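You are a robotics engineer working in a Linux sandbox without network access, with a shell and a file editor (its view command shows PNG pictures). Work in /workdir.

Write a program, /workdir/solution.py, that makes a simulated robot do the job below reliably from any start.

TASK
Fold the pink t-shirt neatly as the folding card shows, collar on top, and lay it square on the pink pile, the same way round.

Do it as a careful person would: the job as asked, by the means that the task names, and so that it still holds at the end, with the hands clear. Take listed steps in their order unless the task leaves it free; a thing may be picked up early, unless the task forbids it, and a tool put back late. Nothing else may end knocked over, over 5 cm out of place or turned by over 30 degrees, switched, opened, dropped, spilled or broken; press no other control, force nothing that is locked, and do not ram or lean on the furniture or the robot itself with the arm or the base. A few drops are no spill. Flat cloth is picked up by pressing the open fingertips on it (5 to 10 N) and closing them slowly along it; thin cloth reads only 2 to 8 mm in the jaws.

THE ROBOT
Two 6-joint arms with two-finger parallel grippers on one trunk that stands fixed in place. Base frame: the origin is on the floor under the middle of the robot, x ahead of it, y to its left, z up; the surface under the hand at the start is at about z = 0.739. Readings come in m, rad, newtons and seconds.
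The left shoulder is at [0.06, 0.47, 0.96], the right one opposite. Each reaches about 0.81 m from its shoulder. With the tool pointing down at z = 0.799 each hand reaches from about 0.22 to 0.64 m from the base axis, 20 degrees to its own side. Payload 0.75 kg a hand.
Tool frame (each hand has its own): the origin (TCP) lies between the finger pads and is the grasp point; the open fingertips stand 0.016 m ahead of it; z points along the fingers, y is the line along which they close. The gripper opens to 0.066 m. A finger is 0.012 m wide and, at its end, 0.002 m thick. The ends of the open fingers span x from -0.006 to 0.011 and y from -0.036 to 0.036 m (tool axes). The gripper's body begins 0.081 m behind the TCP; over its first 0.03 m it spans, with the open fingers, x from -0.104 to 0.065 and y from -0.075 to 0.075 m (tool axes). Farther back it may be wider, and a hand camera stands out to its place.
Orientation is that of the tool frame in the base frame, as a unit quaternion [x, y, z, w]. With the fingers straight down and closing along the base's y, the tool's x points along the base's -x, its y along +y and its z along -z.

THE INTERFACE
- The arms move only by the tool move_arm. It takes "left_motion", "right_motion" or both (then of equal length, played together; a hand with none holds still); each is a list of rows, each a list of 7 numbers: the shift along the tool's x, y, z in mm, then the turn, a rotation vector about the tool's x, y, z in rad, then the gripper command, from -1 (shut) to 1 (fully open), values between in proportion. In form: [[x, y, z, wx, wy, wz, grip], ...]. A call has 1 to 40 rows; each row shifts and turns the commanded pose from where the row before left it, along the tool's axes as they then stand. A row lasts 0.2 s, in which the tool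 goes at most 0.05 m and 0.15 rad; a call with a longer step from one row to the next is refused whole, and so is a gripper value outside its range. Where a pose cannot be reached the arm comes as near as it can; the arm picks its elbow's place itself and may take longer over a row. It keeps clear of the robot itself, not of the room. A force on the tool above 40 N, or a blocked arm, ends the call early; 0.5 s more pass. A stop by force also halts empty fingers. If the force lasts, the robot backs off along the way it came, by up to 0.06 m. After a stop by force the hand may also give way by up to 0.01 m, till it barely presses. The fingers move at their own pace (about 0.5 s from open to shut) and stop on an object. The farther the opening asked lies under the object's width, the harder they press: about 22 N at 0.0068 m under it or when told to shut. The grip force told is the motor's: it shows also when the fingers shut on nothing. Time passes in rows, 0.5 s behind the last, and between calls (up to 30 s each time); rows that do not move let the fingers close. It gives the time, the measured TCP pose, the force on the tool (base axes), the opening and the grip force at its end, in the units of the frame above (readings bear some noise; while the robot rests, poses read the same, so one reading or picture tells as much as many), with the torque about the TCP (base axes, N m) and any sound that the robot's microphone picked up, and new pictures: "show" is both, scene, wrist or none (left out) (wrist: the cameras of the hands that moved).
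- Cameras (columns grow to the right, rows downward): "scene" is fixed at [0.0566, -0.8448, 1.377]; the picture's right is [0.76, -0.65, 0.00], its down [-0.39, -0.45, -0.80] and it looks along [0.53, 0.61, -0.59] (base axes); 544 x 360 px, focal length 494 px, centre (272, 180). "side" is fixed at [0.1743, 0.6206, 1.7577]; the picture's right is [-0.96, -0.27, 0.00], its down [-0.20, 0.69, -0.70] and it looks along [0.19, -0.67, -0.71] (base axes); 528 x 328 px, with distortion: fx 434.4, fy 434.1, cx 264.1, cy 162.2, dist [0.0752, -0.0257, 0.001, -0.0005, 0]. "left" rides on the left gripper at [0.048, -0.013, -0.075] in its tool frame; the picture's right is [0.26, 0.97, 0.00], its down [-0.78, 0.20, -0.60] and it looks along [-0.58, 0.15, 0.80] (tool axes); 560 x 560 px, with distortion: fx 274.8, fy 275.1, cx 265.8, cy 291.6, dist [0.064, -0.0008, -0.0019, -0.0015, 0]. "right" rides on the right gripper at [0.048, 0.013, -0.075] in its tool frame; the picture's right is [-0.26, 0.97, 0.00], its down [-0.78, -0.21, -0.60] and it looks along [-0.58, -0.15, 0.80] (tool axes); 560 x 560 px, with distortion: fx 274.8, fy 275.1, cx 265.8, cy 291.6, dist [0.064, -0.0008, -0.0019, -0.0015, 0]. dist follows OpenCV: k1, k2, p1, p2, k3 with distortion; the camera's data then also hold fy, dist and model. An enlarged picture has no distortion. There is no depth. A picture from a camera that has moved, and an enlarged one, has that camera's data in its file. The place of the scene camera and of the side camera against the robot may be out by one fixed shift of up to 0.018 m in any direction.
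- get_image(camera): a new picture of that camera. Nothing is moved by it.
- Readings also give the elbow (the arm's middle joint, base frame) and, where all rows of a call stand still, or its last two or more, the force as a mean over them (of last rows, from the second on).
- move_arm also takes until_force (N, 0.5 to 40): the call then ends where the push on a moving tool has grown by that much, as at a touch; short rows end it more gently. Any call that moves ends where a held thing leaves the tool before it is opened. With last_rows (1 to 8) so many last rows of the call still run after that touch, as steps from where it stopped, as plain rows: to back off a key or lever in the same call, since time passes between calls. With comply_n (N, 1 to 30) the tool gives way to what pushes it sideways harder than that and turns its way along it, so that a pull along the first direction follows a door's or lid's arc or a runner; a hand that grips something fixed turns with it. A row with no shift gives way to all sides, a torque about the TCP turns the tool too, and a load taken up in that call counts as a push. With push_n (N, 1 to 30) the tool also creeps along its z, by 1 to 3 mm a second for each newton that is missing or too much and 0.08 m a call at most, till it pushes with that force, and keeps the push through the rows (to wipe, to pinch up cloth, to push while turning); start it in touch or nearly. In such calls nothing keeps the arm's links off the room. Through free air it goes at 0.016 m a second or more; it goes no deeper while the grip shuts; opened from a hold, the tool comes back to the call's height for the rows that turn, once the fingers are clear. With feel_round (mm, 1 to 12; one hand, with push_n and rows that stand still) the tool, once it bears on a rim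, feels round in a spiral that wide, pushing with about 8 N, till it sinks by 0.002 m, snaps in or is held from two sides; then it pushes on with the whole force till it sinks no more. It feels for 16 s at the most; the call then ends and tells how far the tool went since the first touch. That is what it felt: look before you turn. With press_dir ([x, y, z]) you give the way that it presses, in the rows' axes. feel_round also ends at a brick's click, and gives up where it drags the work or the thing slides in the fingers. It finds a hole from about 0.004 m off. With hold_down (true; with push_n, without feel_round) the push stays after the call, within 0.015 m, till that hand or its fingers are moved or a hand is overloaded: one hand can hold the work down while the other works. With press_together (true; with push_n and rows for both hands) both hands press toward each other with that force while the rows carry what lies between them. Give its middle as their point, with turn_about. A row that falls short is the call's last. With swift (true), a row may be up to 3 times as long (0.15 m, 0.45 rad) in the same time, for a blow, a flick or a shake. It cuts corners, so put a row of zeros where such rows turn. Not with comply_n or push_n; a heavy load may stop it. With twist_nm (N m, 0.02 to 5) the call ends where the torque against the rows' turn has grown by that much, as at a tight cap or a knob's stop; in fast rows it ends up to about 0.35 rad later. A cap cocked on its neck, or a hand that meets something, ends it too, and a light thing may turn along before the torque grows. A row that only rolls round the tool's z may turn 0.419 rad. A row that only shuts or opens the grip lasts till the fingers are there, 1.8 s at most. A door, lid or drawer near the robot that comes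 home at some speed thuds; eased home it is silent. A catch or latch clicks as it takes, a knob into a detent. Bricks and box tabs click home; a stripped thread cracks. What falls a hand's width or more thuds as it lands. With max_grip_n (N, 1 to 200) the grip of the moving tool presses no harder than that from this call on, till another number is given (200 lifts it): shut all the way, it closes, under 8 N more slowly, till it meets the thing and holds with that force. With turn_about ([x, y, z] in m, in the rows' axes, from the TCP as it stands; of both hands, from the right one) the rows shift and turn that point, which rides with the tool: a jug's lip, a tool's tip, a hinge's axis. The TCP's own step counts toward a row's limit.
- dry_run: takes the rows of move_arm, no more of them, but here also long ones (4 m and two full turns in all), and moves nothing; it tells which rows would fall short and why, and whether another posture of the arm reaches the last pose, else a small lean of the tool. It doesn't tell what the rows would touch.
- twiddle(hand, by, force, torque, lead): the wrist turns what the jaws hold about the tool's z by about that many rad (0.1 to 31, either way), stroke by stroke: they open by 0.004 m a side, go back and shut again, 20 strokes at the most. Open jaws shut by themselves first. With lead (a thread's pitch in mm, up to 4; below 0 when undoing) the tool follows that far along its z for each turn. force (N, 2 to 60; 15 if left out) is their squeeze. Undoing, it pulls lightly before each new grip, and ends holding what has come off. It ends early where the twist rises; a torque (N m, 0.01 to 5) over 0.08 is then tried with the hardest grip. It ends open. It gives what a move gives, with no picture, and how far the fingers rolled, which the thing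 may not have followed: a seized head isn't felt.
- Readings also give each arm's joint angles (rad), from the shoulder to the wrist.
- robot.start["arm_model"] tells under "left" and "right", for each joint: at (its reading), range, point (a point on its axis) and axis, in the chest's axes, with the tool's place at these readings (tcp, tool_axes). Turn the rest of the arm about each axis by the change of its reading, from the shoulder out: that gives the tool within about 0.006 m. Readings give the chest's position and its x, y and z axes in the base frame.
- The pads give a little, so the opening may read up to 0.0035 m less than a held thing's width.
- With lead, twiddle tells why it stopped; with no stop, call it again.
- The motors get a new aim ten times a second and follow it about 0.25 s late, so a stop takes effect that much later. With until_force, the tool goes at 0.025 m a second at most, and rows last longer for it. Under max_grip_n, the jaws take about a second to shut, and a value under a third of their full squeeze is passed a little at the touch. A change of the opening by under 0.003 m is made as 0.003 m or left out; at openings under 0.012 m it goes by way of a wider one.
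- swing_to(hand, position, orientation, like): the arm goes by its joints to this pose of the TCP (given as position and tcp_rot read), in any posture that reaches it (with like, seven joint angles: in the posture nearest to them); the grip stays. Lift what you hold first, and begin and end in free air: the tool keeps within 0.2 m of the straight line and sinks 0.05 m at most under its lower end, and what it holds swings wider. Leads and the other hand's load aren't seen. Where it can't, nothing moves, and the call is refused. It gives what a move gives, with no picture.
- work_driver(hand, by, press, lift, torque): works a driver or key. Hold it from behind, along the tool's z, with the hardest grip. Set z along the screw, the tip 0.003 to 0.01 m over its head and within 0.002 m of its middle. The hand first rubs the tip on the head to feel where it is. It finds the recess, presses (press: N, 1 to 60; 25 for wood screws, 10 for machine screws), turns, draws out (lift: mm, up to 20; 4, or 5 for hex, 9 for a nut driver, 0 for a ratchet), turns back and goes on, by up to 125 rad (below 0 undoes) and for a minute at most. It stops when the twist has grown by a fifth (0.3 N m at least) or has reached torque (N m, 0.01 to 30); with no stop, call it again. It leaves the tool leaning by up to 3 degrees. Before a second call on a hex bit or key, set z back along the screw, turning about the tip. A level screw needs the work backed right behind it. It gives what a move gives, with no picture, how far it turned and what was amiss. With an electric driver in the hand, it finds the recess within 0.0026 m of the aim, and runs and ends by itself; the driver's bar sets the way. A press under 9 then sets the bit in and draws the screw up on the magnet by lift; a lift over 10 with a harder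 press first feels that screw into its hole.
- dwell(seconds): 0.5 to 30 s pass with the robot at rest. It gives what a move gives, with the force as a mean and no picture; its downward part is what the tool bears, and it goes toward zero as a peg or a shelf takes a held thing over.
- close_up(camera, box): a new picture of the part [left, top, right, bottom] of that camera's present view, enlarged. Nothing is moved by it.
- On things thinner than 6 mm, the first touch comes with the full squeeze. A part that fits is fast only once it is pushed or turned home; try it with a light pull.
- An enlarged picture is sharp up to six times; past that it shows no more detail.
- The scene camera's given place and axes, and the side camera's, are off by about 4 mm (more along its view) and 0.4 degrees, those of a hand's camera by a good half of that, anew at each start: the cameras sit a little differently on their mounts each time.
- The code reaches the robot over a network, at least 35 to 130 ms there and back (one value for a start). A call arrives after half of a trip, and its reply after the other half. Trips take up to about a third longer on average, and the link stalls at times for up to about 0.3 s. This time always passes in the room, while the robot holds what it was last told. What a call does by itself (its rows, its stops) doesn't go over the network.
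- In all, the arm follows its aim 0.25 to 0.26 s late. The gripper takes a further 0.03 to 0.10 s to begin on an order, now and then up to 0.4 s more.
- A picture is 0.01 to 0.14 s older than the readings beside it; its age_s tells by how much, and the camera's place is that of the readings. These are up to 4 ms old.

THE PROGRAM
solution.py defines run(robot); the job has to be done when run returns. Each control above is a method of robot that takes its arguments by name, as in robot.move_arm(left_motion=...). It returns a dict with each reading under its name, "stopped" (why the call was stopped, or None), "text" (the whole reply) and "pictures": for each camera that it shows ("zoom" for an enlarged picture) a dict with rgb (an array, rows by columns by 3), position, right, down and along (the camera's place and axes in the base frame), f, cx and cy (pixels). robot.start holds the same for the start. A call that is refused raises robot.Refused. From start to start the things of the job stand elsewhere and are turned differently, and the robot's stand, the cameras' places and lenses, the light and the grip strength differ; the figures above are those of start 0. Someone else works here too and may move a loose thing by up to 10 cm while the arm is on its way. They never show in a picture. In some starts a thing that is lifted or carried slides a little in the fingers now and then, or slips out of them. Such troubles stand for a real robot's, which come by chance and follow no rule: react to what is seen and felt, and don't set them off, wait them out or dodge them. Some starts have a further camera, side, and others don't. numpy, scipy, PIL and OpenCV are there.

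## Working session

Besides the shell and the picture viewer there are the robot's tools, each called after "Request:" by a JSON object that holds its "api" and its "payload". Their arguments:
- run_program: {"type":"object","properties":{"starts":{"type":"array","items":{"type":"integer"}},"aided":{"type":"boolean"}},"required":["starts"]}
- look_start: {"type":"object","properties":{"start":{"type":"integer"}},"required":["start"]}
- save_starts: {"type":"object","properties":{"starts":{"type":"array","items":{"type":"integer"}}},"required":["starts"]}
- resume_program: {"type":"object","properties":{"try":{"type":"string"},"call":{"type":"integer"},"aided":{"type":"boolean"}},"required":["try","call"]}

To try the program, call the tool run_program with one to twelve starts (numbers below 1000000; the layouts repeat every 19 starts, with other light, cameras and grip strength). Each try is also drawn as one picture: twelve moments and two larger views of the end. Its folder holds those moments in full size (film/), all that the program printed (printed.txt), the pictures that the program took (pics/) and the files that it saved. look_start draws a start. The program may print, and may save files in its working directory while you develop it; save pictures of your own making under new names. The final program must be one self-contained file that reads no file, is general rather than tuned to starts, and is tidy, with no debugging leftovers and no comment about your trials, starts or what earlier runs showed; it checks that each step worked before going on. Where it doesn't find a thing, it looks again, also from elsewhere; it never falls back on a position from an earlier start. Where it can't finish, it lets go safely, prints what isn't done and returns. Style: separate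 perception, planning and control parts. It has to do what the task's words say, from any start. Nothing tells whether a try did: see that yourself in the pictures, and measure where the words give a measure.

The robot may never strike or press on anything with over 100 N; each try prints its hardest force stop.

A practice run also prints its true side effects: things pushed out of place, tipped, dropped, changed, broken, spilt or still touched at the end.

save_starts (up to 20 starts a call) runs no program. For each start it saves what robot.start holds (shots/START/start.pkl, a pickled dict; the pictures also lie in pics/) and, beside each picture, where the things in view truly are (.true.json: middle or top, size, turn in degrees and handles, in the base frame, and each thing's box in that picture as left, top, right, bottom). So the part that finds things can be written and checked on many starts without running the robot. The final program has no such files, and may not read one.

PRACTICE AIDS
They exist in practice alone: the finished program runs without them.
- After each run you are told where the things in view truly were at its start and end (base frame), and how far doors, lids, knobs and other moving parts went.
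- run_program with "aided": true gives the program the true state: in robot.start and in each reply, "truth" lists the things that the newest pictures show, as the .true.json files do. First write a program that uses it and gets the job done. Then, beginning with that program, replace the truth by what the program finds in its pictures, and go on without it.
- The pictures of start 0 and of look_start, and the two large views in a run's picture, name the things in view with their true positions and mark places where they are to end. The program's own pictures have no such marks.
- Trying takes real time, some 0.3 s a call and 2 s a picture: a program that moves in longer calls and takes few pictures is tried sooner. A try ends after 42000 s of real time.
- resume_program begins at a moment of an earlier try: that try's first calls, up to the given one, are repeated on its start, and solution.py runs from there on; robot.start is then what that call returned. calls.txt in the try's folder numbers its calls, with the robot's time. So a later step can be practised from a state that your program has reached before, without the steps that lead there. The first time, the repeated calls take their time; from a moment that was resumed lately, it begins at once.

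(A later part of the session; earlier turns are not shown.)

```bash
cd /workdir && cat dev/src/b_perception.py
```

```text
# ----------------------------------------------------------------------------------------------
# Perception
# ----------------------------------------------------------------------------------------------

def mirrored(half):
    """An outline in metres from its left half in millimetres."""
    half = np.array(half) / 1000
    return np.vstack([half, half[::-1] * [1, -1]])


# Outlines as (toward the collar, to the left): spread, from the hem; folded, from the middle.
PATTERN = mirrored([(0, 150.5), (231, 151), (217, 187), (297, 236), (306, 230), (334, 183),
                    (358, 136), (385, 68), (399, 50), (390, 33), (385, 12)])
PACKET = mirrored([(-103, 83), (70, 85), (97, 48), (89, 30), (86, 10)])
PILE = clipped(PACKET, (-1, 0), 0.091)
NECK = 0.385  # from the hem to the back of the neck
FOLD = 0.085  # from the middle line to a side fold
MIDDLE = 0.30  # from the hem to the middle of the folded shirt
STAR = -0.034  # from that middle to the star on the chest
CLOTH = 0.003  # height of the spread shirt's outline over the table
LAYER = 0.021  # height of a folded shirt


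class View:
    """A picture with its camera. q holds the joint angles if the camera rides on a hand."""

    def __init__(self, camera, picture, q=None):
        self.camera, self.q, self.rgb = camera, q, np.asarray(picture["rgb"], np.uint8)
        axes = np.column_stack([picture["right"], picture["down"], picture["along"]])
        self.pose = self.read = Pose(np.array(picture["position"], float), turn(rotvec(axes)))
        self.matrix = np.array([[picture["f"], 0, picture["cx"] - 0.5],
                                [0, picture.get("fy", picture["f"]), picture["cy"] - 0.5],
                                [0, 0, 1]])
        self.dist = np.array(picture.get("dist", np.zeros(5)), float)

    def project(self, points):
        x, y, z = np.moveaxis((points - self.pose.p) @ self.pose.R, -1, 0)
        x, y = x / np.maximum(z, 1e-3), y / np.maximum(z, 1e-3)
        k1, k2, p1, p2, k3 = self.dist
        r2 = x * x + y * y
        gain = 1 + r2 * (k1 + r2 * (k2 + r2 * k3))
        bent = np.stack([x * gain + 2 * p1 * x * y + p2 * (r2 + 2 * x * x),
                         y * gain + p1 * (r2 + 2 * y * y) + 2 * p2 * x * y], -1)
        pixels = bent * np.diag(self.matrix)[:2] + self.matrix[:2, 2]
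        return np.where(((z > 0.01) & (r2 < 2.5))[..., None], pixels, -1000.0)

    def rays(self, pixels):
        """Directions in the camera's axes, one unit long along its view."""
        if len(pixels) == 0:
            return np.zeros((0, 3))
        flat = cv2.undistortPoints(np.asarray(pixels, float)[:, None], self.matrix, self.dist)
        return np.column_stack([flat[:, 0], np.ones(len(flat))])

    def on_plane(self, rays, z):
        """Where rays meet a level plane, and how far along the view that is."""
        rays = rays @ self.pose.R.T
        depth = (z - self.pose.p[2]) / np.minimum(rays[:, 2], -0.05)
        return self.pose.p + depth[:, None] * rays, depth

    def sample(self, image, points):
        """An image of this view read at a grid of points; zero outside the picture."""
        pixels = self.project(points).astype(np.float32)
        return cv2.remap(image, pixels[..., 0], pixels[..., 1], cv2.INTER_LINEAR)

    @cached_property
    def smooth(self):
        return cv2.GaussianBlur(self.rgb.astype(np.float32), (0, 0), 1.0)

    @cached_property
    def pink(self):
        red, green, blue = np.moveaxis(self.smooth, -1, 0)
        tint = ((red + blue) / 2 - green) / (red + green + blue + 40)
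        return ndimage.binary_opening((tint > 0.065) & (red > green + 25), iterations=1)

    @cached_property
    def dark(self):
        """The robot's own black parts, without the thin shadows along the cloth's edges."""
        level = np.median(self.smooth[self.pink, 0]) if self.pink.any() else 150
        brightness = np.where(self.pink, 1, self.smooth.max(-1) / level)
        return ndimage.binary_opening(brightness < 0.55, iterations=4) | (brightness < 0.35)

    @cached_property
    def cloth(self):
        """Pink cloth with the prints on it."""
        return ndimage.binary_fill_holes(self.pink) & ~self.dark

    @cached_property
    def evidence(self):
        """1 on cloth, -1 where there is none, 0 where the robot hides the view."""
        hidden = ndimage.binary_dilation(self.dark, iterations=3)
        return (np.where(self.cloth, 1, -1) * ~hidden).astype(np.float32)

    @cached_property
    def edge_rays(self):
        """Rays through the line where cloth meets the background."""
        outlines = cv2.findContours(self.cloth.astype(np.uint8), cv2.RETR_EXTERNAL,
                                    cv2.CHAIN_APPROX_NONE)[0]
        outlines = [outline[::3, 0] for outline in outlines if len(outline) > 80]
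        if not outlines:
            return np.zeros((0, 3))
        pixels = np.vstack(outlines)
        hidden = ndimage.binary_dilation(self.dark, iterations=6, border_value=1)
        pixels = pixels[~hidden[pixels[:, 1], pixels[:, 0]]]
        slope = np.gradient(cv2.GaussianBlur(self.cloth.astype(np.float32), (0, 0), 2))
        normal = -np.column_stack([s[pixels[:, 1], pixels[:, 0]] for s in slope[::-1]])
        normal /= np.linalg.norm(normal, axis=1)[:, None] + 1e-9
        steps = np.arange(-4, 4.1, 0.5)
        across = pixels[:, None] + steps[:, None] * normal[:, None]
        redness = ndimage.map_coordinates(self.smooth[..., 0] - self.smooth[..., 1],
                                          [across[..., 1], across[..., 0]], order=1)
        fall = np.minimum(np.diff(redness, axis=1), 0) ** 2
        offset = fall @ (steps[1:] - 0.25) / (fall.sum(1) + 1e-9)
        return self.rays((pixels + offset[:, None] * normal)[redness[:, -1] < 0.6 * redness[:, 0]])


class Chart:
    """A grid of places on a level plane; rows run along the frame's u, columns along its v."""

    def __init__(self, frame, u_range, v_range, cell):
        self.frame, self.cell = frame, cell
        self.u, self.v = np.arange(*u_range, cell), np.arange(*v_range, cell)

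    def points(self, height=0.0):
        return self.frame.to_base(*np.meshgrid(self.u, self.v, indexing="ij"), height)

    def cloth(self, views, height=0.0):
        """How far the views agree on cloth (1) or on none (-1) at each place."""
        votes = np.array([view.sample(view.evidence, self.points(height)) for view in views])
        return votes.sum(0) / (np.abs(votes).sum(0) + 0.2)


def table_chart(z):
    return Chart(Frame(UP * z, 0.0), (0.0, 0.95), (-0.85, 0.7), 0.005)


def match_outline(chart, cloth, polygon, yaws):
    """The frame in which a polygon covers the cloth best, and how well (1 is perfect)."""
    middle = (polygon.min(0) + polygon.max(0)) / 2
    radius = int(np.linalg.norm(polygon - middle, axis=1).max() / chart.cell) + 8
    best = (-np.inf, None)
    for yaw in yaws:
        corners = (polygon - middle) @ turn(UP * yaw)[:2, :2].T / chart.cell + radius
        inside = cv2.fillPoly(np.zeros((2 * radius + 1,) * 2, np.float32),
                              [np.round(corners[:, ::-1]).astype(np.int32)], 1)
        rim = cv2.dilate(inside, cv2.getStructuringElement(cv2.MORPH_ELLIPSE, (13, 13))) - inside
        score = cv2.filter2D(cloth, -1, (inside / inside.sum() - rim / rim.sum()) / 2,
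                             borderType=cv2.BORDER_CONSTANT)
        row, column = np.unravel_index(score.argmax(), score.shape)
        if score[row, column] > best[0]:
            found = chart.frame.moved(chart.u[row], chart.v[column], yaw).moved(*-middle)
            best = (score[row, column], found)
    return best[::-1]


def find_flat_shirt(views, table):
    """The frame of the spread shirt, with its origin in the middle of the hem, or None."""
    chart = table_chart(table)
    frame, score = match_outline(chart, chart.cloth(views), PATTERN,
                                 np.radians(np.arange(-180, 180, 4)))
    return frame if score > 0.35 else None


class Calibration:
    """Finds the errors of the arms and cameras from views of the spread shirt."""

    FIXED_SPREAD = np.array([0.012] * 3 + [0.008] * 3)
    PLAY = np.array([0.001] * 3 + [0.003] * 3)
    SHIRT_SPREAD = np.array([0.1, 0.1, 0.02, 0.5])

    def __init__(self, models):
        self.models = models
        self.fixed = {"scene": np.zeros(6), "side": np.zeros(6)}

    def place(self, view):
        """Give a view its camera's true pose."""
        if view.camera in self.models:
            view.pose = self.models[view.camera].corrected_camera(view.q, view.read)
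        else:
            error = self.fixed[view.camera]
            view.pose = Pose(view.read.p + error[:3], turn(error[3:]) @ view.read.R)
        return view

    def fit(self, views, shirt):
        """Adjust all errors together; returns the shirt's frame and the share of edges that fit."""
        unknowns = {name: (model.errors, model.ERROR_SPREAD) for name, model in self.models.items()}
        unknowns.update({name: (error, self.FIXED_SPREAD) for name, error in self.fixed.items()})
        unknowns.update({view: (np.zeros(6), self.PLAY) for view in views})
        unknowns["shirt"] = (np.zeros(4), self.SHIRT_SPREAD)
        ends = np.cumsum([len(value) for value, _ in unknowns.values()])
        index = {key: np.arange(end - len(unknowns[key][0]), end) for key, end in zip(unknowns, ends)}
        prior = np.concatenate([spread for _, spread in unknowns.values()]) ** -2.0
        move = unknowns["shirt"][0]
        for scale in np.r_[np.geomspace(0.03, 0.001, 16), [0.001] * 3]:
            frame = Frame(shirt.origin + move[:3], shirt.yaw + move[3])
            normal = np.diag(prior)
            slope = prior * np.concatenate([value for value, _ in unknowns.values()])
            misses = []
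            for view in views:
                miss, noise, jacobian = self._linearise(view, unknowns[view][0], frame)
                weight = (1 + (miss / (2 * scale)) ** 2) ** -2 / (noise ** 2 + 4 * scale ** 2)
                used = np.concatenate([index[view.camera], index[view], index["shirt"]])
                normal[np.ix_(used, used)] += jacobian.T @ (jacobian * weight[:, None])
                slope[used] += jacobian.T @ (miss * weight)
                misses.append(np.abs(miss))
            step = np.linalg.solve(normal, -slope)
            for key, (value, _) in unknowns.items():
                value += step[index[key]]
        for view in views:
            self.place(view)
        misses = np.concatenate(misses)
        return frame, (misses < 0.003).sum() / max((misses < 0.02).sum(), 500)

    def _linearise(self, view, play, frame):
        """How far a view's edges miss the pattern, and how each unknown changes that."""
        self.place(view)
        pivot, by_errors = view.pose.p, np.eye(6)
        if view.camera in self.models:
            (pivot, _), _, by_errors = self.models[view.camera].true_forward(view.q)
        R = turn(play[3:])
        view.pose = Pose(pivot + play[:3] + R @ (view.pose.p - pivot), R @ view.pose.R)
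        points, depth = view.on_plane(view.edge_rays, frame.origin[2] + CLOTH)
        miss, outward = outline_distance(frame.to_local(points), PATTERN)
        outward, sight = frame.direction(*outward.T), points - view.pose.p
        outward[:, 2] = -(outward * sight).sum(1) / np.minimum(sight[:, 2], -0.01)
        by_camera = np.hstack([outward, np.cross(points - pivot, outward)])
        by_shirt = -np.column_stack([outward, np.cross(points - frame.origin, outward)[:, 2]])
        noise = 3 * depth / view.matrix[0, 0] * np.linalg.norm(outward, axis=1)
        return miss, noise, np.hstack([by_camera @ by_errors, by_camera, by_shirt])


def fit_outline(views, frame, polygon, height, reach=0.02, keep=None):
    """Slide a polygon onto the edges seen; returns its frame and the share of edges that fit."""
    points, trust = [], []
    for view in views:
        points.append(view.on_plane(view.edge_rays, frame.origin[2] + height)[0])
        sight = points[-1] - view.pose.p
        trust.append((sight[:, 2] / np.linalg.norm(sight, axis=1)) ** 2)
    points, trust = np.vstack(points), np.concatenate(trust)
    if keep:
        kept = keep(*frame.to_local(points).T)
        points, trust = points[kept], trust[kept]
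    if len(points) < 20:
        return frame, 0.0
    pivot = np.median(frame.to_local(points), axis=0)
    frame, polygon = frame.moved(*pivot), polygon - pivot
    for scale in np.geomspace(reach, 0.002, 12):
        local = frame.to_local(points)
        miss, outward = outline_distance(local, polygon)
        weight = trust * (1 + (miss / (2 * scale)) ** 2) ** -2
        jacobian = np.column_stack([outward, local[:, 0] * outward[:, 1] - local[:, 1] * outward[:, 0]])
        normal = jacobian.T @ (jacobian * weight[:, None]) + np.diag([1, 1, 0.02])
        frame = frame.moved(*np.linalg.solve(normal, jacobian.T @ (miss * weight)))
    return frame.moved(*-pivot), (np.abs(miss) < 0.005).sum() / max((np.abs(miss) < 0.03).sum(), 40)


def refind(views, frame, polygon, height):
    """A garment's frame and fit near where it was, or else wherever it now lies best."""
    chart = Chart(frame, (-0.25, 0.55), (-0.4, 0.4), 0.004)
    moved, _ = match_outline(chart, chart.cloth(views, height), polygon, np.radians(np.arange(-30, 31, 3)))
    near, far = (fit_outline(views, guess, polygon, height) for guess in (frame, moved))
    plausible = np.linalg.norm(far[0].origin - frame.origin) < 0.13
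    return far if plausible and far[1] > near[1] + 0.1 else near


def misfit(views, frame, polygon, height, ignore=None):
    """How far the cloth sticks out of an outline, and how far it falls short of it."""
    chart = Chart(frame, *np.column_stack([polygon.min(0) - 0.08, polygon.max(0) + 0.08]), 0.002)
    points, cloth = chart.points(height), chart.cloth(views, height)
    beyond = outline_distance(frame.to_local(points).reshape(-1, 2), polygon)[0].reshape(cloth.shape)
    if ignore is not None:
        cloth[(np.abs(ignore.to_local(points)) < [0.125, 0.125]).all(-1)] = 0
    patches = ndimage.label(ndimage.binary_opening(cloth > 0.5, iterations=2))[0]
    own = np.isin(patches, patches[(beyond < -0.02) & (patches > 0)])
    bare = ndimage.binary_opening(cloth < -0.5, iterations=4)
    bare = ndimage.binary_propagation(bare & (beyond > 0), mask=bare)
    if not own.any():
        return np.inf, np.inf
    return beyond[own].max(), -beyond[bare].min(initial=0.0)


def find_star(view, frame, height):
    """The frame of the star on a folded shirt, along the point nearest to a guess, or None."""
    chart = Chart(frame, (-0.11, 0.11), (-0.11, 0.11), 0.001)
    prints = view.sample((view.cloth & ~view.pink).astype(np.float32), chart.points(height)) > 0.5
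    depth, patches = ndimage.distance_transform_edt(prints) * chart.cell, ndimage.label(prints)[0]
    if depth.max() < 0.009:
        return None
    rows, columns = np.nonzero(patches == patches.flat[depth.argmax()])
    spots = chart.u[rows] + 1j * chart.v[columns]
    middle = spots.mean()
    return frame.moved(middle.real, middle.imag, np.angle(((spots - middle) ** 5).sum()) / 5)


def spot_piles(views, shirt):
    """The likeliest places of a pile beside the spread shirt, best first."""
    chart = table_chart(shirt.origin[2])
    cloth = chart.cloth(views, 1.5 * LAYER)
    beyond = outline_distance(shirt.to_local(chart.points()).reshape(-1, 2), PATTERN)[0]
    cloth[beyond.reshape(cloth.shape) < 0.03] = 0
    for _ in range(2):
        place, score = match_outline(chart, cloth, PILE, np.radians(np.arange(-45, 45, 5)))
        if score < 0.4:
            return
        yield place
        cloth[np.linalg.norm(place.to_local(chart.points()), axis=-1) < 0.1] = -1


def read_pile(view, guess):
    """The frame of a pile's top, seen from above a guess at its foot, or None."""
    chart = Chart(guess, (-0.22, 0.22), (-0.22, 0.22), 0.004)
    cloth = chart.cloth([view], 1.5 * LAYER)
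    foot, _ = match_outline(chart, cloth, PILE, np.radians(np.arange(-90, 90, 4)))
    star = find_star(view, foot, 1.5 * LAYER)
    if star is None:
        return None
    collar = bearing(foot.origin - star.origin) - guess.yaw
    foot, _ = match_outline(chart, cloth, PILE, collar + np.radians(np.arange(-30, 31, 2)))
    fits = []
    for height in LAYER * np.arange(1, 6):  # the higher the pile, the larger it looks
        top, share = fit_outline([view], Frame(foot.origin + UP * height, foot.yaw), PILE, -LAYER / 2, 0.01)
        edges = top.to_local(view.on_plane(view.edge_rays, top.origin[2] - LAYER / 2)[0])
        fits.append((np.minimum(np.abs(outline_distance(edges, PILE)[0]), 0.01).sum(), share, top))
    _, share, top = min(fits, key=lambda fit: fit[0])
    return top if share > 0.5 else None


def room_behind(view, pile, table):
    """How far ahead the table is clear on a pile's inner side: to the card, known by its print."""
    grey = view.smooth.mean(-1)
    paper = cv2.morphologyEx(grey, cv2.MORPH_CLOSE, np.ones((9, 9)))
    solid = view.cloth | ndimage.binary_opening(view.dark, iterations=4)
    ink = (grey < 0.75 * paper) & ~ndimage.binary_dilation(solid, np.ones((3, 3)), iterations=14)
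    ahead, aside, _ = (view.on_plane(view.rays(np.argwhere(ink)[:, ::-1]), table)[0] - pile.origin).T
    ahead = np.sort(ahead[(ahead > 0.12) & (np.abs(aside + 0.1 * np.sign(pile.origin[1])) < 0.2)])
    return pile.origin[0] + (ahead[30] - 0.035 if len(ahead) > 30 else 0.14)
```

```bash
cd /workdir && cat dev/hooks.py dev/devlog.py dev/sub.py dev/jmax.py dev/land.py dev/mm.py; cat dev/fake.py; ls runs | tail -15
```

```text
_J=[]; _stage=['A',0]
def tag():
    _stage[1]+=1; return f'{_stage[0]}{_stage[1]}'
def hook(owner,name,before=None,after=None):
    f=getattr(owner,name) if owner else globals()[name]
    def g(*a,**k):
        if before: before(*a,**k)
        try: r=f(*a,**k)
        except Trouble as e: say('TROUBLE',name,e); raise
        if after: after(r,*a,**k)
        return r
    setattr(owner,name,g) if owner else globals().__setitem__(name,g)
def stage(n): _stage[:]=[n,0]; say('==',n)
def _init(r,job,robot):
    _J.append(job); robot.rig=job.rig
def _surveyed(r,job):
    job.rig.robot.cams={c:job.rig.calibration.place(View(c,p)) for c,p in job.rig.robot.start['pictures'].items() if c not in HANDS}
    say('calib',fs(job.shirt),job.table,tlocal(job.rig,job.shirt))
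def save_state(job):
    r=job.rig; pk=lambda f:None if f is None else tuple(f)
    last=dict(r.robot.last_move,pictures={})
    pickle.dump(dict(start=dict(r.robot.start),last=last,errors={h:m.errors for h,m in r.models.items()},fixed=r.calibration.fixed,
        hands={h:dict(command=tuple(H.command),aim=tuple(H.aim),aim_q=H.aim_q,lead=H.lead,trim=H.trim,opening=H.opening) for h,H in r.hands.items()},
        job={k:(('F',tuple(v)) if isinstance(v,Frame) else ('V',v)) for k,v in vars(job).items() if k not in ('rig','hands','models')}),open(f'state_{r.robot.n}.pkl','wb'))
def _refound(r,views,frame,poly,h):
    job=_J[0]; f,share=r; t=tag(); small=poly[:,0].min()<-0.05
    if small: top(t,views,f,poly,h,(-.16,.16),(-.16,.16),0.0007); f=f.moved(-MIDDLE,0)
    else: top(t,views,f,poly)
    say(t,'n',job.rig.robot.n,fs(frame),fs(r[0]),f'{share:.2f}',np.round(np.array(misfit(views,r[0],poly,h,job.pile))*1000),tlocal(job.rig,f),edges(views,f,(0.21,0.29,0.36) if small else (0.02,0.1,0.2,0.3,0.36)))
    save_state(job)
def _star(r,view,frame,h):
    job=_J[0]
    if _stage[0]!='E': return
    t=tag(); top(t,[view],frame,PILE,0.008,(-.16,.16),(-.16,.16),0.0007); snap_at(job.rig,t+'s','scene',frame.origin,0.12); T=tshirt(job.rig)
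    if r: say(t,'star',np.round(frame.to_local(r.moved(-STAR,0).origin)*1000),round(np.degrees(r.yaw-frame.yaw),1),np.round(np.array(misfit([view],frame,PACKET,0.008))*1000))
    P=truth(job.rig.robot.last).get('folded pink t-shirt')
    if T and P:
        f=Frame(np.r_[P['centre'][:2],P['foot_top_z'][1]],np.radians(P['yaw']+90)); say(t,'true',np.round(f.to_local(np.array(T['corners']))*1000).astype(int).tolist(),tlocal(job.rig,f))
def _release(job,ways,*a):
    c=np.mean([job.hands[h].aim.p for h in ways],axis=0); snap_at(job.rig,_stage[0]+'rel','scene',c,0.17)
    say('release',fs(job.shirt),tlocal(job.rig,job.shirt))
    _stage[:]=[_stage[0]+'x',0]
hook(Job,'__init__',after=_init); hook(Job,'survey',after=_surveyed); hook(None,'refind',after=_refound); hook(None,'find_star',after=_star)
hook(Job,'fold_side',lambda job,near:stage(near[0].upper())); hook(Job,'fold_hem',lambda job:stage('H')); hook(Job,'lay_on_pile',lambda job:stage('P')); hook(Job,'inspect',lambda job:stage('E'))
hook(Job,'release',_release); hook(Job,'put_back',lambda job,p:say('PUTBACK'))
hook(Job,'take',after=lambda seen,job,P:say('took',{h:(np.round(job.shirt.to_local(seen[h].to_base(*P[h].edge))*1000-P[h].edge*1000).tolist(),job.hands[h].read_opening) for h in P}))
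hook(Job,'look_at_pile',after=lambda r,job,g:say('pile',r,job.pile and (fs(job.pile),round(job.pile.origin[2]-job.table,3),round(job.farthest,3))))
hook(Job,'slide',lambda job,spots,goal,*a:say('slide',fs(job.shirt),fs(goal)))
def _inspected(job):
    rig,pile=job.rig,job.pile
    rig.glide({'left':aimed(np.array([0.33,max(pile.origin[1]+0.42,-0.05),job.table+0.13]),-1.3,pile.origin+[0,0.1,0])},step=0.045)
    v=rig.look('left')[0]; c=v.project(pile.origin); r=0.11*v.matrix[0,0]/np.linalg.norm(pile.origin-v.pose.p)
    snap(rig,'El','left',np.clip([c[0]-1.3*r,c[1]-r,c[0]+1.3*r,c[1]+r],0,560))
hook(Job,'inspect',_inspected)
_run=run
def run(robot): _run(Log(robot))

import os, pickle, time, re
np.set_printoptions(precision=4, suppress=True, linewidth=200)
_dev=open('dev.txt','w')
def say(*a): print(*a,file=_dev,flush=True)
class Log:
    def __init__(s,robot):
        s.r=robot; s.start=robot.start; s.Refused=robot.Refused; s.n=0; s.rig=None
        s.f=open('log.pkl','wb'); s.dump('start',{},robot.start)
    def dump(s,name,kw,r):
        r=dict(r); r['pictures']={c:{k:v for k,v in p.items() if k!='rgb'} for c,p in (r.get('pictures') or {}).items()}
        pickle.dump((name,kw,r),s.f); s.f.flush()
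    def __getattr__(s,name):
        def call(**kw):
            t=time.time(); r=getattr(s.r,name)(**kw); s.n+=1; s.last=r
            s.dump(name,kw,r)
            msg=f"[{s.n}] {name[:4]} {time.time()-t:.0f}s t={r.get('clock')} {kw.get('camera','')}"
            if name=='move_arm':
                s.last_move=r
                for h in HANDS:
                    if h+'_motion' in kw and s.rig:
                        H=s.rig.hands[h]; H.update(r)
                        msg+=f"| {h[0]} {np.round(H.tip.p*1000).astype(int)} e{np.round((H.tip.p-H.aim.p)*1000,1)} F{np.round(H.force).astype(int)} o{r[h+'_opening']*1000:.1f} "
                bad=[l for l in r['text'].split('\n') if 'out of reach' in l]
                if r.get('stopped') or bad: msg+=f" STOP {r['stopped']} {bad}"
            say(msg)
            return r
        return call
def truth(r):
    return {t['name']:t for t in sorted(r.get('truth') or [],key=lambda t:t['centre'][2])}
START=int(re.findall(r'start(\d+)',os.getcwd())[0])
def snap(rig,tag,cam,box=None):
    r=rig.robot.close_up(camera=cam,box=[int(x) for x in box]) if box is not None else rig.robot.get_image(camera=cam)
    im=np.asarray(list(r['pictures'].values())[0]['rgb'],np.uint8)
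    if cam in HANDS: im=im[::-1,::-1]
    cv2.imwrite(f's_{tag}.png',im[...,::-1])
def snap_at(rig,tag,cam,p,size):
    if cam not in rig.robot.cams: return
    v=rig.robot.cams[cam]; c=v.project(np.array(p)); r=size*v.matrix[0,0]/np.linalg.norm(p-v.pose.p); H,W=v.rgb.shape[:2]
    box=[max(0,c[0]-1.3*r),max(0,c[1]-r),min(W,c[0]+1.3*r),min(H,c[1]+r)]
    if box[2]-box[0]>20 and box[3]-box[1]>20: snap(rig,tag,cam,box)
TIPBOX=[130,60,410,340]
def top(tag,views,frame,polygon=None,h=0.005,U=(-0.05,0.45),V=(-0.27,0.27),cell=0.001):
    ch=Chart(frame,U,V,cell); P=ch.points(h); acc=np.zeros(P.shape,np.float32); best=np.zeros(P.shape[:2])
    for v in views:
        ok=v.sample((~ndimage.binary_dilation(ndimage.binary_opening(v.dark,iterations=3),iterations=8,border_value=1)).astype(np.float32),P)
        d=P-v.pose.p; w=(ok>.99)*np.abs(d[...,2])/np.linalg.norm(d,axis=-1)**3
        m=w>best; acc[m]=v.sample(v.rgb,P)[m]; best=np.maximum(best,w)
    im=np.ascontiguousarray(acc.astype(np.uint8))
    if polygon is not None:
        for q in (polygon-[U[0],V[0]])/cell: cv2.circle(im,(int(q[1]),int(q[0])),2,(0,160,0),-1)
    cv2.imwrite(f's_{tag}.png',im[::-1,::-1,::-1])
def fs(f): return f"({f.origin[0]*1000:.0f},{f.origin[1]*1000:.0f},{np.degrees(f.yaw):.1f})"
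def tshirt(rig):
    return truth(rig.robot.last).get('pink t-shirt')
def tlocal(rig,f):
    t=tshirt(rig)
    return None if not t else (np.round(f.to_local(np.array(t['own_corners']+[t['neck']]))*1000).astype(int).tolist(), round((t['top_z']-f.origin[2])*1000))
_vf=open('views.pkl','wb'); _views=Rig.views
def _logged_views(self,reply):
    vs=_views(self,reply)
    for v in vs:
        v.n=self.robot.n; pickle.dump((v.n,v.camera,tuple(v.pose),v.q,{k:x for k,x in reply['pictures'][v.camera].items() if k!='rgb'}),_vf); _vf.flush()
    return vs
Rig.views=_logged_views
def edges(views,f,us,h=0.006):
    ch=Chart(f,(-0.05,0.45),(-0.27,0.27),0.001); c=ch.cloth(views,h)>0; out=[]
    for u in us:
        i=np.flatnonzero(c[int((u+0.05)*1000)]); out.append(f'{i[0]-270}:{i[-1]-270}' if len(i) else '-')
    for v in (-0.07,0,0.07):
        i=np.flatnonzero(c[:,int((v+0.27)*1000)]); out.append(f'u{i[0]-50}:{i[-1]-50}' if len(i) else '-')
    return ' '.join(out)
def sub(p,*pairs):
    p='/workdir/dev/src/'+p; s=open(p).read()
    for a,b in pairs:
        if isinstance(a,tuple): i=s.index(a[0]); j=s.index(a[1],i) if a[1] else len(s); s=s[:i]+b+s[j:]
        else: assert a in s,a; s=s.replace(a,b)
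    open(p,'w').write(s)
import sys,glob,pickle,re; sys.path.insert(0,'/workdir/dev')
from geo import load
import numpy as np
for p in sys.argv[1].split(','):
  for run in sorted(glob.glob(f'/workdir/runs/{p}*'),key=lambda r:int(re.findall(r'start(\d+)',r)[0])):
    L=[(i,r) for i,(n,kw,r) in enumerate(load(run+'/log.pkl')) if n=='move_arm']
    S=pickle.load(open(glob.glob(run+'/state_*.pkl')[0],'rb')); out=run.split('/')[-1]
    for h in ('left','right'):
        Q=np.array([r[h+'_joint angles'] for i,r in L]); F=np.array([np.linalg.norm(r[h+'_contact_force']) for i,r in L]); e=S['errors'][h]
        k=Q[:,1].argmax(); out+=f' | {h[0]} j2max {Q[k,1]:.3f}@{L[k][0]} off {e[1]-0.6*e[6]:+.3f} Fmax {F.max():.0f}@{L[F.argmax()][0]}(j2 {Q[F.argmax(),1]:.3f}) j5 {Q[:,5].max():.2f} j6 {np.abs(Q[:,6]).max():.2f}'
    print(out)
import sys,glob,re,numpy as np
sys.path.insert(0,'/workdir/dev')
from sol import *
def fr(s):
    x,y,a=map(float,s.split(',')); return Frame(np.array([x/1000,y/1000,0]),np.radians(a))
for p in sys.argv[1].split(','):
  for run in sorted(glob.glob(f'/workdir/runs/{p}*'),key=lambda r:int(re.findall(r'start(\d+)',r)[0])):
    T=open(run+'/dev.txt').read()
    P=re.findall(r'\nP\d n (\d+) \((.*?)\) \((.*?)\)',T); pile=re.findall(r"pile True \('\((.*?)\)",T)
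    E=re.findall(r'E\d star (.*)',T); Tr=re.findall(r'E\d true .*?\]\] (.*)',T)
    if not P: print(run); continue
    pile=fr(pile[-1]); goal,pk=fr(P[-1][1]),fr(P[-1][2])
    print(run.split('/')[-1],'n',P[-1][0],'psi %.0f'%np.degrees(pile.yaw),'plan %.0f mis %.0f'%(np.degrees(goal.yaw-pile.yaw),np.degrees(pk.yaw-pile.yaw)),'err',np.round(goal.to_local(pk.origin)*1000),'hinge',np.round(pile.to_local(pk.to_base(0,-FOLD))*1000),'|',E[-1] if E else '',Tr[-1] if Tr else '')
import sys,cv2,glob,re,numpy as np,os
sys.path.insert(0,'/workdir/dev')
from mont import mont
# usage: mm.py runprefix cols size tag...   (a tag with * takes the newest match)
runs=sorted([r for p in sys.argv[1].split(',') for r in glob.glob(f'/workdir/runs/{p}'+('' if 'start' in p else '*'))],key=lambda r:(r.split('/')[-1][:3],int(re.findall(r'start(\d+)',r)[0]))); cols=int(sys.argv[2]); S=int(sys.argv[3])
ims=[]
for run in runs:
    for n in sys.argv[4:]:
        f=sorted(glob.glob(f'{run}/s_{n}.png'),key=os.path.getmtime)
        im=cv2.imread(f[-1]) if f else np.zeros((S//2,S,3),np.uint8)
        k=S/max(im.shape[:2])
        im=cv2.resize(im,None,fx=k,fy=k,interpolation=cv2.INTER_AREA if k<1 else cv2.INTER_CUBIC)
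        cv2.putText(im,re.findall(r'start(\d+)',run)[0]+' '+(f[-1].split('/s_')[1][:-4] if f else ''),(3,13),0,0.45,(0,200,0),1); ims.append(im)
cv2.imwrite('/tmp/m.png',mont(ims,cols))
"""Kinematic stand-in to shake out Python errors before a real try."""
import sys,os,pickle,numpy as np,importlib.util
from scipy.spatial.transform import Rotation as Ro
start=int(sys.argv[1]) if len(sys.argv)>1 else 0
os.makedirs(f'/tmp/fake_start{start}',exist_ok=True); os.chdir(f'/tmp/fake_start{start}')
spec=importlib.util.spec_from_file_location('S','/workdir/solution.py'); S=importlib.util.module_from_spec(spec); spec.loader.exec_module(S)
class Fake:
    class Refused(Exception): pass
    def __init__(s):
        s.start=pickle.load(open(f'/workdir/shots/{start%19}/start.pkl','rb')); s.r=dict(s.start,stopped=None,text='',pictures={})
        s.m={h:S.ArmModel(s.start,h) for h in S.HANDS}; s.q={h:np.array(s.start[h+'_joint angles'])[s.m[h].used] for h in S.HANDS}
        s.c={h:S.Pose(np.array(s.start[h+'_position']),Ro.from_quat(s.start[h+'_tcp_rot']).as_matrix()) for h in S.HANDS}; s.n=0
    def move_arm(s,**kw):
        s.n+=1
        for h in S.HANDS:
            rows=kw.get(h+'_motion')
            if not rows: continue
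            for i,r in enumerate(rows):
                assert np.linalg.norm(r[:3])<=50 and np.linalg.norm(r[3:6])<=.15
                c=s.c[h]; s.c[h]=c=S.Pose(c.p+c.R@r[:3]/1000,c.R@S.turn(r[3:6]))
                q=s.m[h].solve(S.shifted(c,c.R@S.TIP),s.q[h]); miss=np.linalg.norm(s.m[h].forward(q)[0].p-c.p)
                if miss>.002 or np.abs(q-s.q[h]).max()>0.5 or (np.abs(q[:,None]-s.m[h].limits)<0.004).any(): print('call',s.n,h,'row',i,'miss',round(miss,4),q.round(2))
                s.q[h]=q
            z=(c.p+c.R@S.TIP)[2]
            s.r.update({h+'_position':c.p,h+'_tcp_rot':Ro.from_matrix(c.R).as_quat(),h+'_joint angles':np.insert(q,2,0),h+'_opening':max(0.006,(r[6]+1)*.033),h+'_contact_force':[0,0,max(0,(0.742-z)*1700)]})
            n=len(rows)
        s.r['clock']=round(s.r['clock']+0.6+0.2*n,1)
        return dict(s.r)
    def get_image(s,camera,**k): return {'pictures':{camera:s.start['pictures'][camera]},'stopped':None,'text':''}
    close_up=get_image
    def dry_run(s,**k): return {'stopped':None,'text':'','pictures':{}}
    def dwell(s,**k): return dict(s.r)
S.fit_outline=lambda views,frame,*a,**k:(frame,1.0)
S.Calibration.fit=lambda self,views,shirt:(shirt,1.0)
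if os.path.exists('/workdir/dev/fake_hooks.py'): exec(open('/workdir/dev/fake_hooks.py').read())
f=Fake(); S.run(f); print('clock',f.r['clock'],'moves',f.n)
022_start9
023_start9
024_start9
025_start1000
025_start1002
025_start1003
025_start1005
025_start1007
025_start1008
025_start1009
025_start1012
025_start1015
025_start1016
025_start1017
025_start1018
```

```bash
cd /workdir && cat runs/025_start1007/dev.txt | cut -c1-260; cat runs/025_start1007/printed.txt
```

```text
[1] move 2s t=2.6 | l [ 317  194 1050] e[-0.9  1.5  0.4] F[ 3 -5  2] o66.0 | r [ 316 -128 1049] e[-2.3 -0.6 -0.9] F[3 5 2] o66.0 
[2] get_ 1s t=None left
[3] get_ 1s t=None right
[4] move 1s t=5.0 | l [ 436  232 1018] e[-2.1 -0.2 -2.2] F[-6  2 -3] o66.0 | r [ 436 -167 1016] e[-1.4  0.4 -3.6] F[-6 -2 -3] o66.0 
[5] get_ 1s t=None left
[6] get_ 1s t=None right
[7] move 2s t=8.6 | l [316 290 952] e[-1.6 -2.   1.9] F[ 5 -3  1] o66.0 | r [ 316 -228  951] e[-1.9 -0.   0.6] F[4 4 0] o66.0 
[8] get_ 1s t=None left
[9] get_ 1s t=None right
[10] move 2s t=11.7 | l [289 175 930] e[1.3 2.4 0.2] F[-3  6 -1] o66.0 | r [ 288 -109  930] e[-0.1 -1.2 -0.5] F[-2 -4 -2] o66.0 
[11] get_ 1s t=None left
[12] get_ 1s t=None right
[13] move 3s t=16.1 | l [456 272 920] e[-2.  -0.1 -0.3] F[-5  1  0] o66.0 | r [ 455 -205  920] e[-2.9  2.7 -0. ] F[-6 -1 -1] o66.0 
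[14] get_ 1s t=None left
[15] get_ 1s t=None right
[16] move 2s t=20.0 | l [418 174 929] e[ 0.2  1.1 -0.9] F[-3  6  1] o66.0 | r [ 418 -109  929] e[ 0.4 -1.5 -1.2] F[-3 -6  1] o66.0 
[17] get_ 1s t=None left
[18] get_ 1s t=None right
calib (275,118,-14.1) 0.74101436595192 None
[19] move 2s t=24.0 | r [ 361 -401 1079] e[ 1.1 -1.4 -2.3] F[-7 -1 -4] o66.0 
[20] get_ 1s t=None right
[21] move 1s t=25.7 | r [ 359 -402 1079] e[-1.5 -2.4 -1.5] F[5 0 3] o66.0 
[22] get_ 1s t=None right
[23] move 2s t=28.1 | r [ 442 -430 1013] e[ 1.6  0.9 -5. ] F[-8  0 -3] o66.0 
[24] get_ 1s t=None right
pile True ('(409,-419,-17.1)', np.float64(0.042), np.float64(0.603))
== R
[25] move 1s t=30.6 | l [266 -26 784] e[ 1.1  3.  -2.8] F[-4 10  0] o66.0 | r [ 494 -168  787] e[-4.3  1.9 -0.1] F[-7 -5  1] o66.0 
[26] get_ 1s t=None right
[27] get_ 1s t=None left
[28] move 1s t=31.9 | l [264 -27 765] e[ 0.8  1.7 -0.9] F[ 0 -3  3] o28.7 | r [ 494 -169  765] e[-2.5  2.  -0.6] F[2 1 1] o25.2 
[29] move 1s t=32.8 | r [ 495 -170  763] e[-1.9  1.  -2.7] F[-6 -4  2] o25.2 
[30] move 10s t=34.0 | l [264 -24 747] e[0.  4.1 5.1] F[-6 13 13] o28.1 | r [ 497 -170  743] e[0.1 1.4 0.5] F[-1 -2  6] o25.2 
[31] move 14s t=34.8 | r [ 497 -170  743] e[0.5 1.7 1.5] F[-2  0  7] o25.2 
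[32] move 52s t=37.5 | l [266 -24 748] e[-0.2 -6.5  6.6] F[  3 -10   4] o2.2 | r [ 506 -163  744] e[2.7 1.4 3.6] F[-8 -6  7] o2.4 
took {'right': ([-1.0, -2.0], 0.0024), 'left': ([-1.0, 0.0], 0.0022)}
[33] move 25s t=39.0 | l [271   7 776] e[-0.8  2.7 -6. ] F[  5 -10  -3] o2.0 | r [ 520 -113  823] e[ 0.7 -0.1 -2.6] F[-9 -8  0] o2.4 
[34] move 32s t=41.2 | l [ 312 -136  778] e[ 2.6  1.5 -4. ] F[ 1 -3  1] o2.0 | r [ 574 -195  821] e[-0.9  1.4 -4.8] F[-9 -5  0] o2.4 
[35] move 16s t=42.4 | l [310 -96 781] e[-1.6  0.9 -8.3] F[ 1 -4 -3] o2.0 | r [ 578 -107  835] e[-1.1 -0.5 -7.8] F[-4 -3 -1] o2.4 
[36] get_ 2s t=None right
[37] move 45s t=45.1 | l [298 -48 754] e[-1.4  3.  -7.5] F[ 4 -6 -4] o2.0 | r [564  23 756] e[ 0.1 -0.6 -5.7] F[2 2 3] o2.4 
[38] clos 2s t=None scene
release (273,-13,2.2) None
[39] move 18s t=46.7 | l [297 -45 763] e[-1.9  1.7 -6.1] F[ 4 -6 -5] o18.0 | r [569  30 775] e[5.3 1.5 5.8] F[2 2 2] o18.2 
[40] move 16s t=48.3 | l [299 -31 839] e[ 0.6  0.8 -4.7] F[-1  0 -4] o18.0 | r [566  42 836] e[ 3.  -0.9 -7.6] F[11 12 -1] o18.2 
[41] move 2s t=52.0 | l [ 459  202 1008] e[-1.1  2.1 -3.1] F[-1 -1 -3] o66.0 | r [ 461 -119 1003] e[ 0.9  1.1 -8.4] F[8 6 1] o66.0 
[42] get_ 1s t=None left
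[43] get_ 1s t=None right
Rx1 n 43 (273,-13,2.2) (272,-13,2.4) 0.82 [6. 6.] None -89:149 -81:145 -80:147 -80:231 -79:121 u2:381 u4:379 u3:380
== L
slide (272,-13,2.4) (285,-96,0.0)
[44] move 3s t=56.4 | l [324 -70 798] e[-0.9  0.4 -2.5] F[-5 13  0] o0.0 | r [584 -58 796] e[-1.1  1.8 -4.6] F[1 2 2] o0.0 
[45] move 9s t=57.8 | l [326 -74 750] e[ 0.9 -3.7  4.6] F[-2  6  6] o0.0 | r [584 -58 747] e[-0.8  1.9  2.2] F[-10  -7   8] o0.0 
[46] move 32s t=59.6 | l [ 338 -157  753] e[ 3.1 -0.9  8. ] F[-3  5  6] o0.0 | r [ 591 -146  746] e[-3.7 10.6  1.5] F[8 5 3] o0.0 
[47] move 16s t=61.0 | l [ 337 -155  794] e[  1.9   1.2 -11.2] F[ 4 -8 -4] o0.0 | r [ 591 -155  793] e[ -3.9   1.7 -12.2] F[10  6 -2] o0.0 
[48] move 2s t=65.0 | l [ 459  143 1004] e[-1.1  3.1 -6.6] F[-1  1 -4] o66.0 | r [ 458 -178 1004] e[-1.5  1.8 -7.2] F[8 5 2] o65.8 
[49] get_ 1s t=None left
[50] get_ 0s t=None right
L1 n 50 (285,-96,0.0) (296,-40,-9.0) 0.89 [-0.  4.] None -86:146 -82:147 -82:147 -83:231 -82:119 u3:381 u3:379 u2:378
slide (296,-40,-9.0) (291,-90,-3.3)
[51] move 2s t=69.5 | l [ 334 -104  795] e[-1.1  3.  -6. ] F[ 3 -6  1] o0.0 | r [ 588 -146  791] e[-4.8  1.4 -9.7] F[-9 -5  2] o0.0 
[52] move 9s t=71.1 | l [ 335 -108  750] e[-0.6 -1.   5.2] F[-8 15  8] o0.0 | r [ 591 -145  746] e[-1.2  2.9  1.1] F[-4 -3  8] o0.0 
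[53] move 23s t=72.3 | l [ 344 -152  751] e[6.8 0.6 5.6] F[ 3 -2  6] o0.0 | r [ 591 -154  746] e[-6.  13.1  0.9] F[-9 -4  8] o0.0 
[54] move 18s t=73.5 | l [ 338 -148  790] e[  0.7   4.5 -14.9] F[ 0  0 -4] o0.0 | r [ 594 -165  792] e[ -3.1   2.9 -12.7] F[ 8  5 -3] o0.0 
[55] move 3s t=77.6 | l [ 460  142 1003] e[-0.4  1.7 -7.9] F[ 2 -2 -2] o65.8 | r [ 458 -178 1006] e[-2.2  2.1 -5.1] F[8 5 2] o66.0 
[56] get_ 1s t=None left
[57] get_ 1s t=None right
L2 n 57 (291,-90,-3.3) (294,-89,-1.7) 0.78 [ 2. 13.] None -87:151 -270:148 -270:147 -85:230 -86:111 u4:373 u5:374 u3:374
[58] move 3s t=82.9 | l [585 128 784] e[-1.8 -0.1 -2.6] F[-14   8   1] o65.8 | r [325  55 784] e[ 2.  -0.3 -3. ] F[ -6 -14   2] o66.0 
[59] get_ 1s t=None left
[60] get_ 0s t=None right
[61] move 1s t=84.8 | l [588 126 763] e[-1.9  0.1 -2.7] F[ 3 -2  2] o25.3 | r [321  57 763] e[-1.5  1.8 -2.8] F[ -7 -15   1] o28.9 
[62] move 8s t=86.0 | l [588 127 746] e[-1.1  0.7  4.2] F[-15  11  12] o26.2 | r [321  55 742] e[-1.4  0.4 -0. ] F[2 5 7] o28.7 
[63] move 31s t=88.2 | l [603 113 769] e[ 8.8 -4.2 27.7] F[-31  24  10] o0.0 | r [321  48 742] e[-1.5  4.2  1.4] F[ 6 14  2] o1.9 
[64] move 11s t=89.0 | l [595 117 765] e[ 1.3 -0.2 -6.4] F[ 8 -4 -2] o0.0 
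[65] move 19s t=90.3 | l [586 124 775] e[ -3.6  -1.9 -12.2] F[ 14 -11  -3] o65.8 
[66] get_ 2s t=None left
[67] move 15s t=91.5 | l [585 126 763] e[-1.  -2.6 -2.9] F[ 3 -2  3] o25.5 
[68] move 18s t=92.7 | l [587 125 751] e[ 0.9 -3.3  8.7] F[-13   9   6] o25.5 
[69] move 12s t=93.5 | l [588 125 751] e[ 1.3 -3.4 10.2] F[-19  13   7] o25.5 
[70] move 33s t=95.5 | l [600 116 765] e[ 9.2 -4.2 25.5] F[-25  18   9] o0.0 
[71] move 12s t=96.3 | l [591 121 762] e[ 0.8  1.1 -7.5] F[ 15 -10  -4] o0.0 
[72] move 19s t=97.7 | l [581 129 774] e[ -5.3   0.3 -12.7] F[ 15 -11  -3] o65.8 
[73] get_ 2s t=None left
[74] move 15s t=98.8 | l [585 126 766] e[-0.6 -2.3  0. ] F[-4  3  2] o25.0 
[75] move 15s t=100.0 | l [587 124 753] e[ 1.1 -4.  10.6] F[-17  13   6] o25.0 
[76] move 10s t=100.8 | l [589 123 753] e[ 2.8 -5.3 12.4] F[-13   9   5] o25.0 
[77] move 10s t=101.6 | l [589 123 753] e[ 3.2 -5.4 15.1] F[-26  17   7] o25.0 
[78] move 25s t=103.7 | l [597 116 759] e[ 7.  -3.9 22.1] F[-28  21   8] o0.0 
[79] move 13s t=104.7 | l [589 122 759] e[-0.9  1.9 -8.2] F[14 -9 -4] o0.0 
TROUBLE take the fingers do not catch the cloth
PUTBACK
[80] move 14s t=105.7 | l [590 120 809] e[-0.3  0.6 -7.7] F[ 14 -10  -3] o0.0 
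[81] move 34s t=107.9 | l [ 331  201 1009] e[ 1.3  1.2 -2.3] F[ 5 -6  2] o0.0 
[82] move 13s t=108.7 | r [326  54 752] e[ 2.6 -1.8 -2.3] F[ -6 -13   2] o1.9 
[83] clos 2s t=None scene
release (294,-89,-1.7) None
[84] move 13s t=109.8 | r [328  63 757] e[ 4.6 -0.2  0.2] F[ -6 -15   1] o21.8 
[85] move 15s t=111.9 | r [327  88 812] e[ 2.9  0.5 -5.2] F[ 8 16 -2] o21.8 
[86] move 2s t=115.6 | l [ 457  144 1009] e[-2.6  2.8 -2.5] F[-8  6 -3] o65.5 | r [ 459 -180 1005] e[-0.9 -1.  -6.2] F[-1 -1 -3] o65.6 
[87] get_ 1s t=None left
[88] get_ 1s t=None right
Lx1 n 88 (294,-89,-1.7) (284,-75,-3.9) 0.81 [-1. 10.] None -84:141 -270:145 -270:145 -82:230 -82:119 u2:380 u5:380 u7:380
[89] move 3s t=120.8 | l [582 129 784] e[-1.9 -0.7 -2.7] F[-13   9   1] o65.5 | r [321  68 783] e[ 2.1 -0.2 -3.5] F[ -4 -14   1] o65.6 
[90] get_ 1s t=None left
[91] get_ 1s t=None right
[92] move 1s t=122.1 | l [586 127 768] e[ 0.8 -1.3  1.8] F[-3  3  2] o25.5 | r [322  59 761] e[ 0.5 -0.8 -4.9] F[-2 -2  2] o28.9 
[93] move 9s t=123.3 | l [585 127 747] e[ 0.6 -1.4  5.4] F[-14   9   4] o25.5 | r [321  62 742] e[-0.2  2.2  0.7] F[ -7 -14   4] o29.1 
[94] move 12s t=124.2 | l [586 126 748] e[ 1.5 -2.5  8.5] F[-13   9   6] o25.5 | r [322  64 742] e[0.6 4.3 3.5] F[0 0 5] o29.2 
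[95] move 10s t=125.0 | l [587 126 748] e[ 1.9 -2.8 10.5] F[-14  10   6] o25.5 | r [322  64 742] e[0.7 4.4 5.4] F[ 0 -1  6] o29.2 
[96] move 10s t=125.8 | l [587 125 748] e[ 2.7 -3.  13.2] F[-24  17   8] o25.5 | r [322  65 742] e[0.8 4.7 6.9] F[-4 -6  7] o29.2 
[97] move 24s t=128.0 | l [595 119 752] e[ 5.6 -1.  17.4] F[-10   7   9] o1.5 | r [321  56 743] e[0.5 7.4 8.1] F[ 5 12  6] o3.7 
took {'left': ([1.0, -2.0], 0.0015), 'right': ([3.0, -8.0], 0.0037)}
[98] move 18s t=129.6 | l [583  69 810] e[ -3.7   2.3 -15.4] F[ 1 -1 -3] o1.5 | r [317  25 773] e[-2.3 -0.7 -9.1] F[ 4 12 -3] o3.6 
[99] move 18s t=131.4 | l [573 196 814] e[ -1.9  -0.5 -11.4] F[16 -8 -2] o1.5 | r [312 136 779] e[ 2.8 -1.9 -3. ] F[ -4 -12   1] o3.4 
[100] move 13s t=132.7 | l [578 105 839] e[-1.7 -1.3 -4.2] F[-8  5 -2] o1.5 | r [310  97 781] e[-2.2  0.1 -9. ] F[ 1  1 -3] o3.4 
[101] get_ 1s t=None left
[102] move 27s t=135.1 | l [584 -16 782] e[ 4.5 -3.3 20.4] F[-10  10   8] o1.4 | r [310  51 754] e[-2.2 -0.8 -7.1] F[ 3  7 -3] o3.2 
[103] clos 2s t=None scene
release (287,12,0.0) None
[104] move 13s t=136.3 | l [587 -21 799] e[ 7.5 -3.6 30.5] F[ 6 -5  1] o18.0 | r [308  47 759] e[ -3.8   0.6 -10.1] F[-4 -4  3] o18.2  STOP stopped in row 2 (left hand): the force on the tool passed its limit at 40 N (the readings are from after the stop); the
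TROUBLE release the arm was stopped (stopped in row 2 (left hand): the force on the tool passed its limit at 40 N (the readings are from after the stop); the commanded pose is now the measured one)
TROUBLE fold_side the arm was stopped (stopped in row 2 (left hand): the force on the tool passed its limit at 40 N (the readings are from after the stop); the commanded pose is now the measured one)
[105] move 8s t=138.4 | l [584 -18 926] e[ -2.5   3.4 -15.3] F[ 13 -12  -1] o18.0 | r [307  47 933] e[-1.3 -0.8 -7.7] F[ 0  0 -4] o18.2 
[106] move 1s t=140.9 | l [ 330  202 1009] e[ 0.1  2.  -2. ] F[ 5 -5  2] o66.0 | r [ 327 -201 1008] e[-2.9 -0.5 -3. ] F[5 5 2] o66.0 
Not done: fold the second side in; fold the hem up; lay the shirt on the pile, collar on top; have it neat and square with the pile. Reason: the arm was stopped (stopped in row 2 (left hand): the force on the tool passed its limit at 40 N (the readings are from after the stop); the commanded pose is now the measured one).
```

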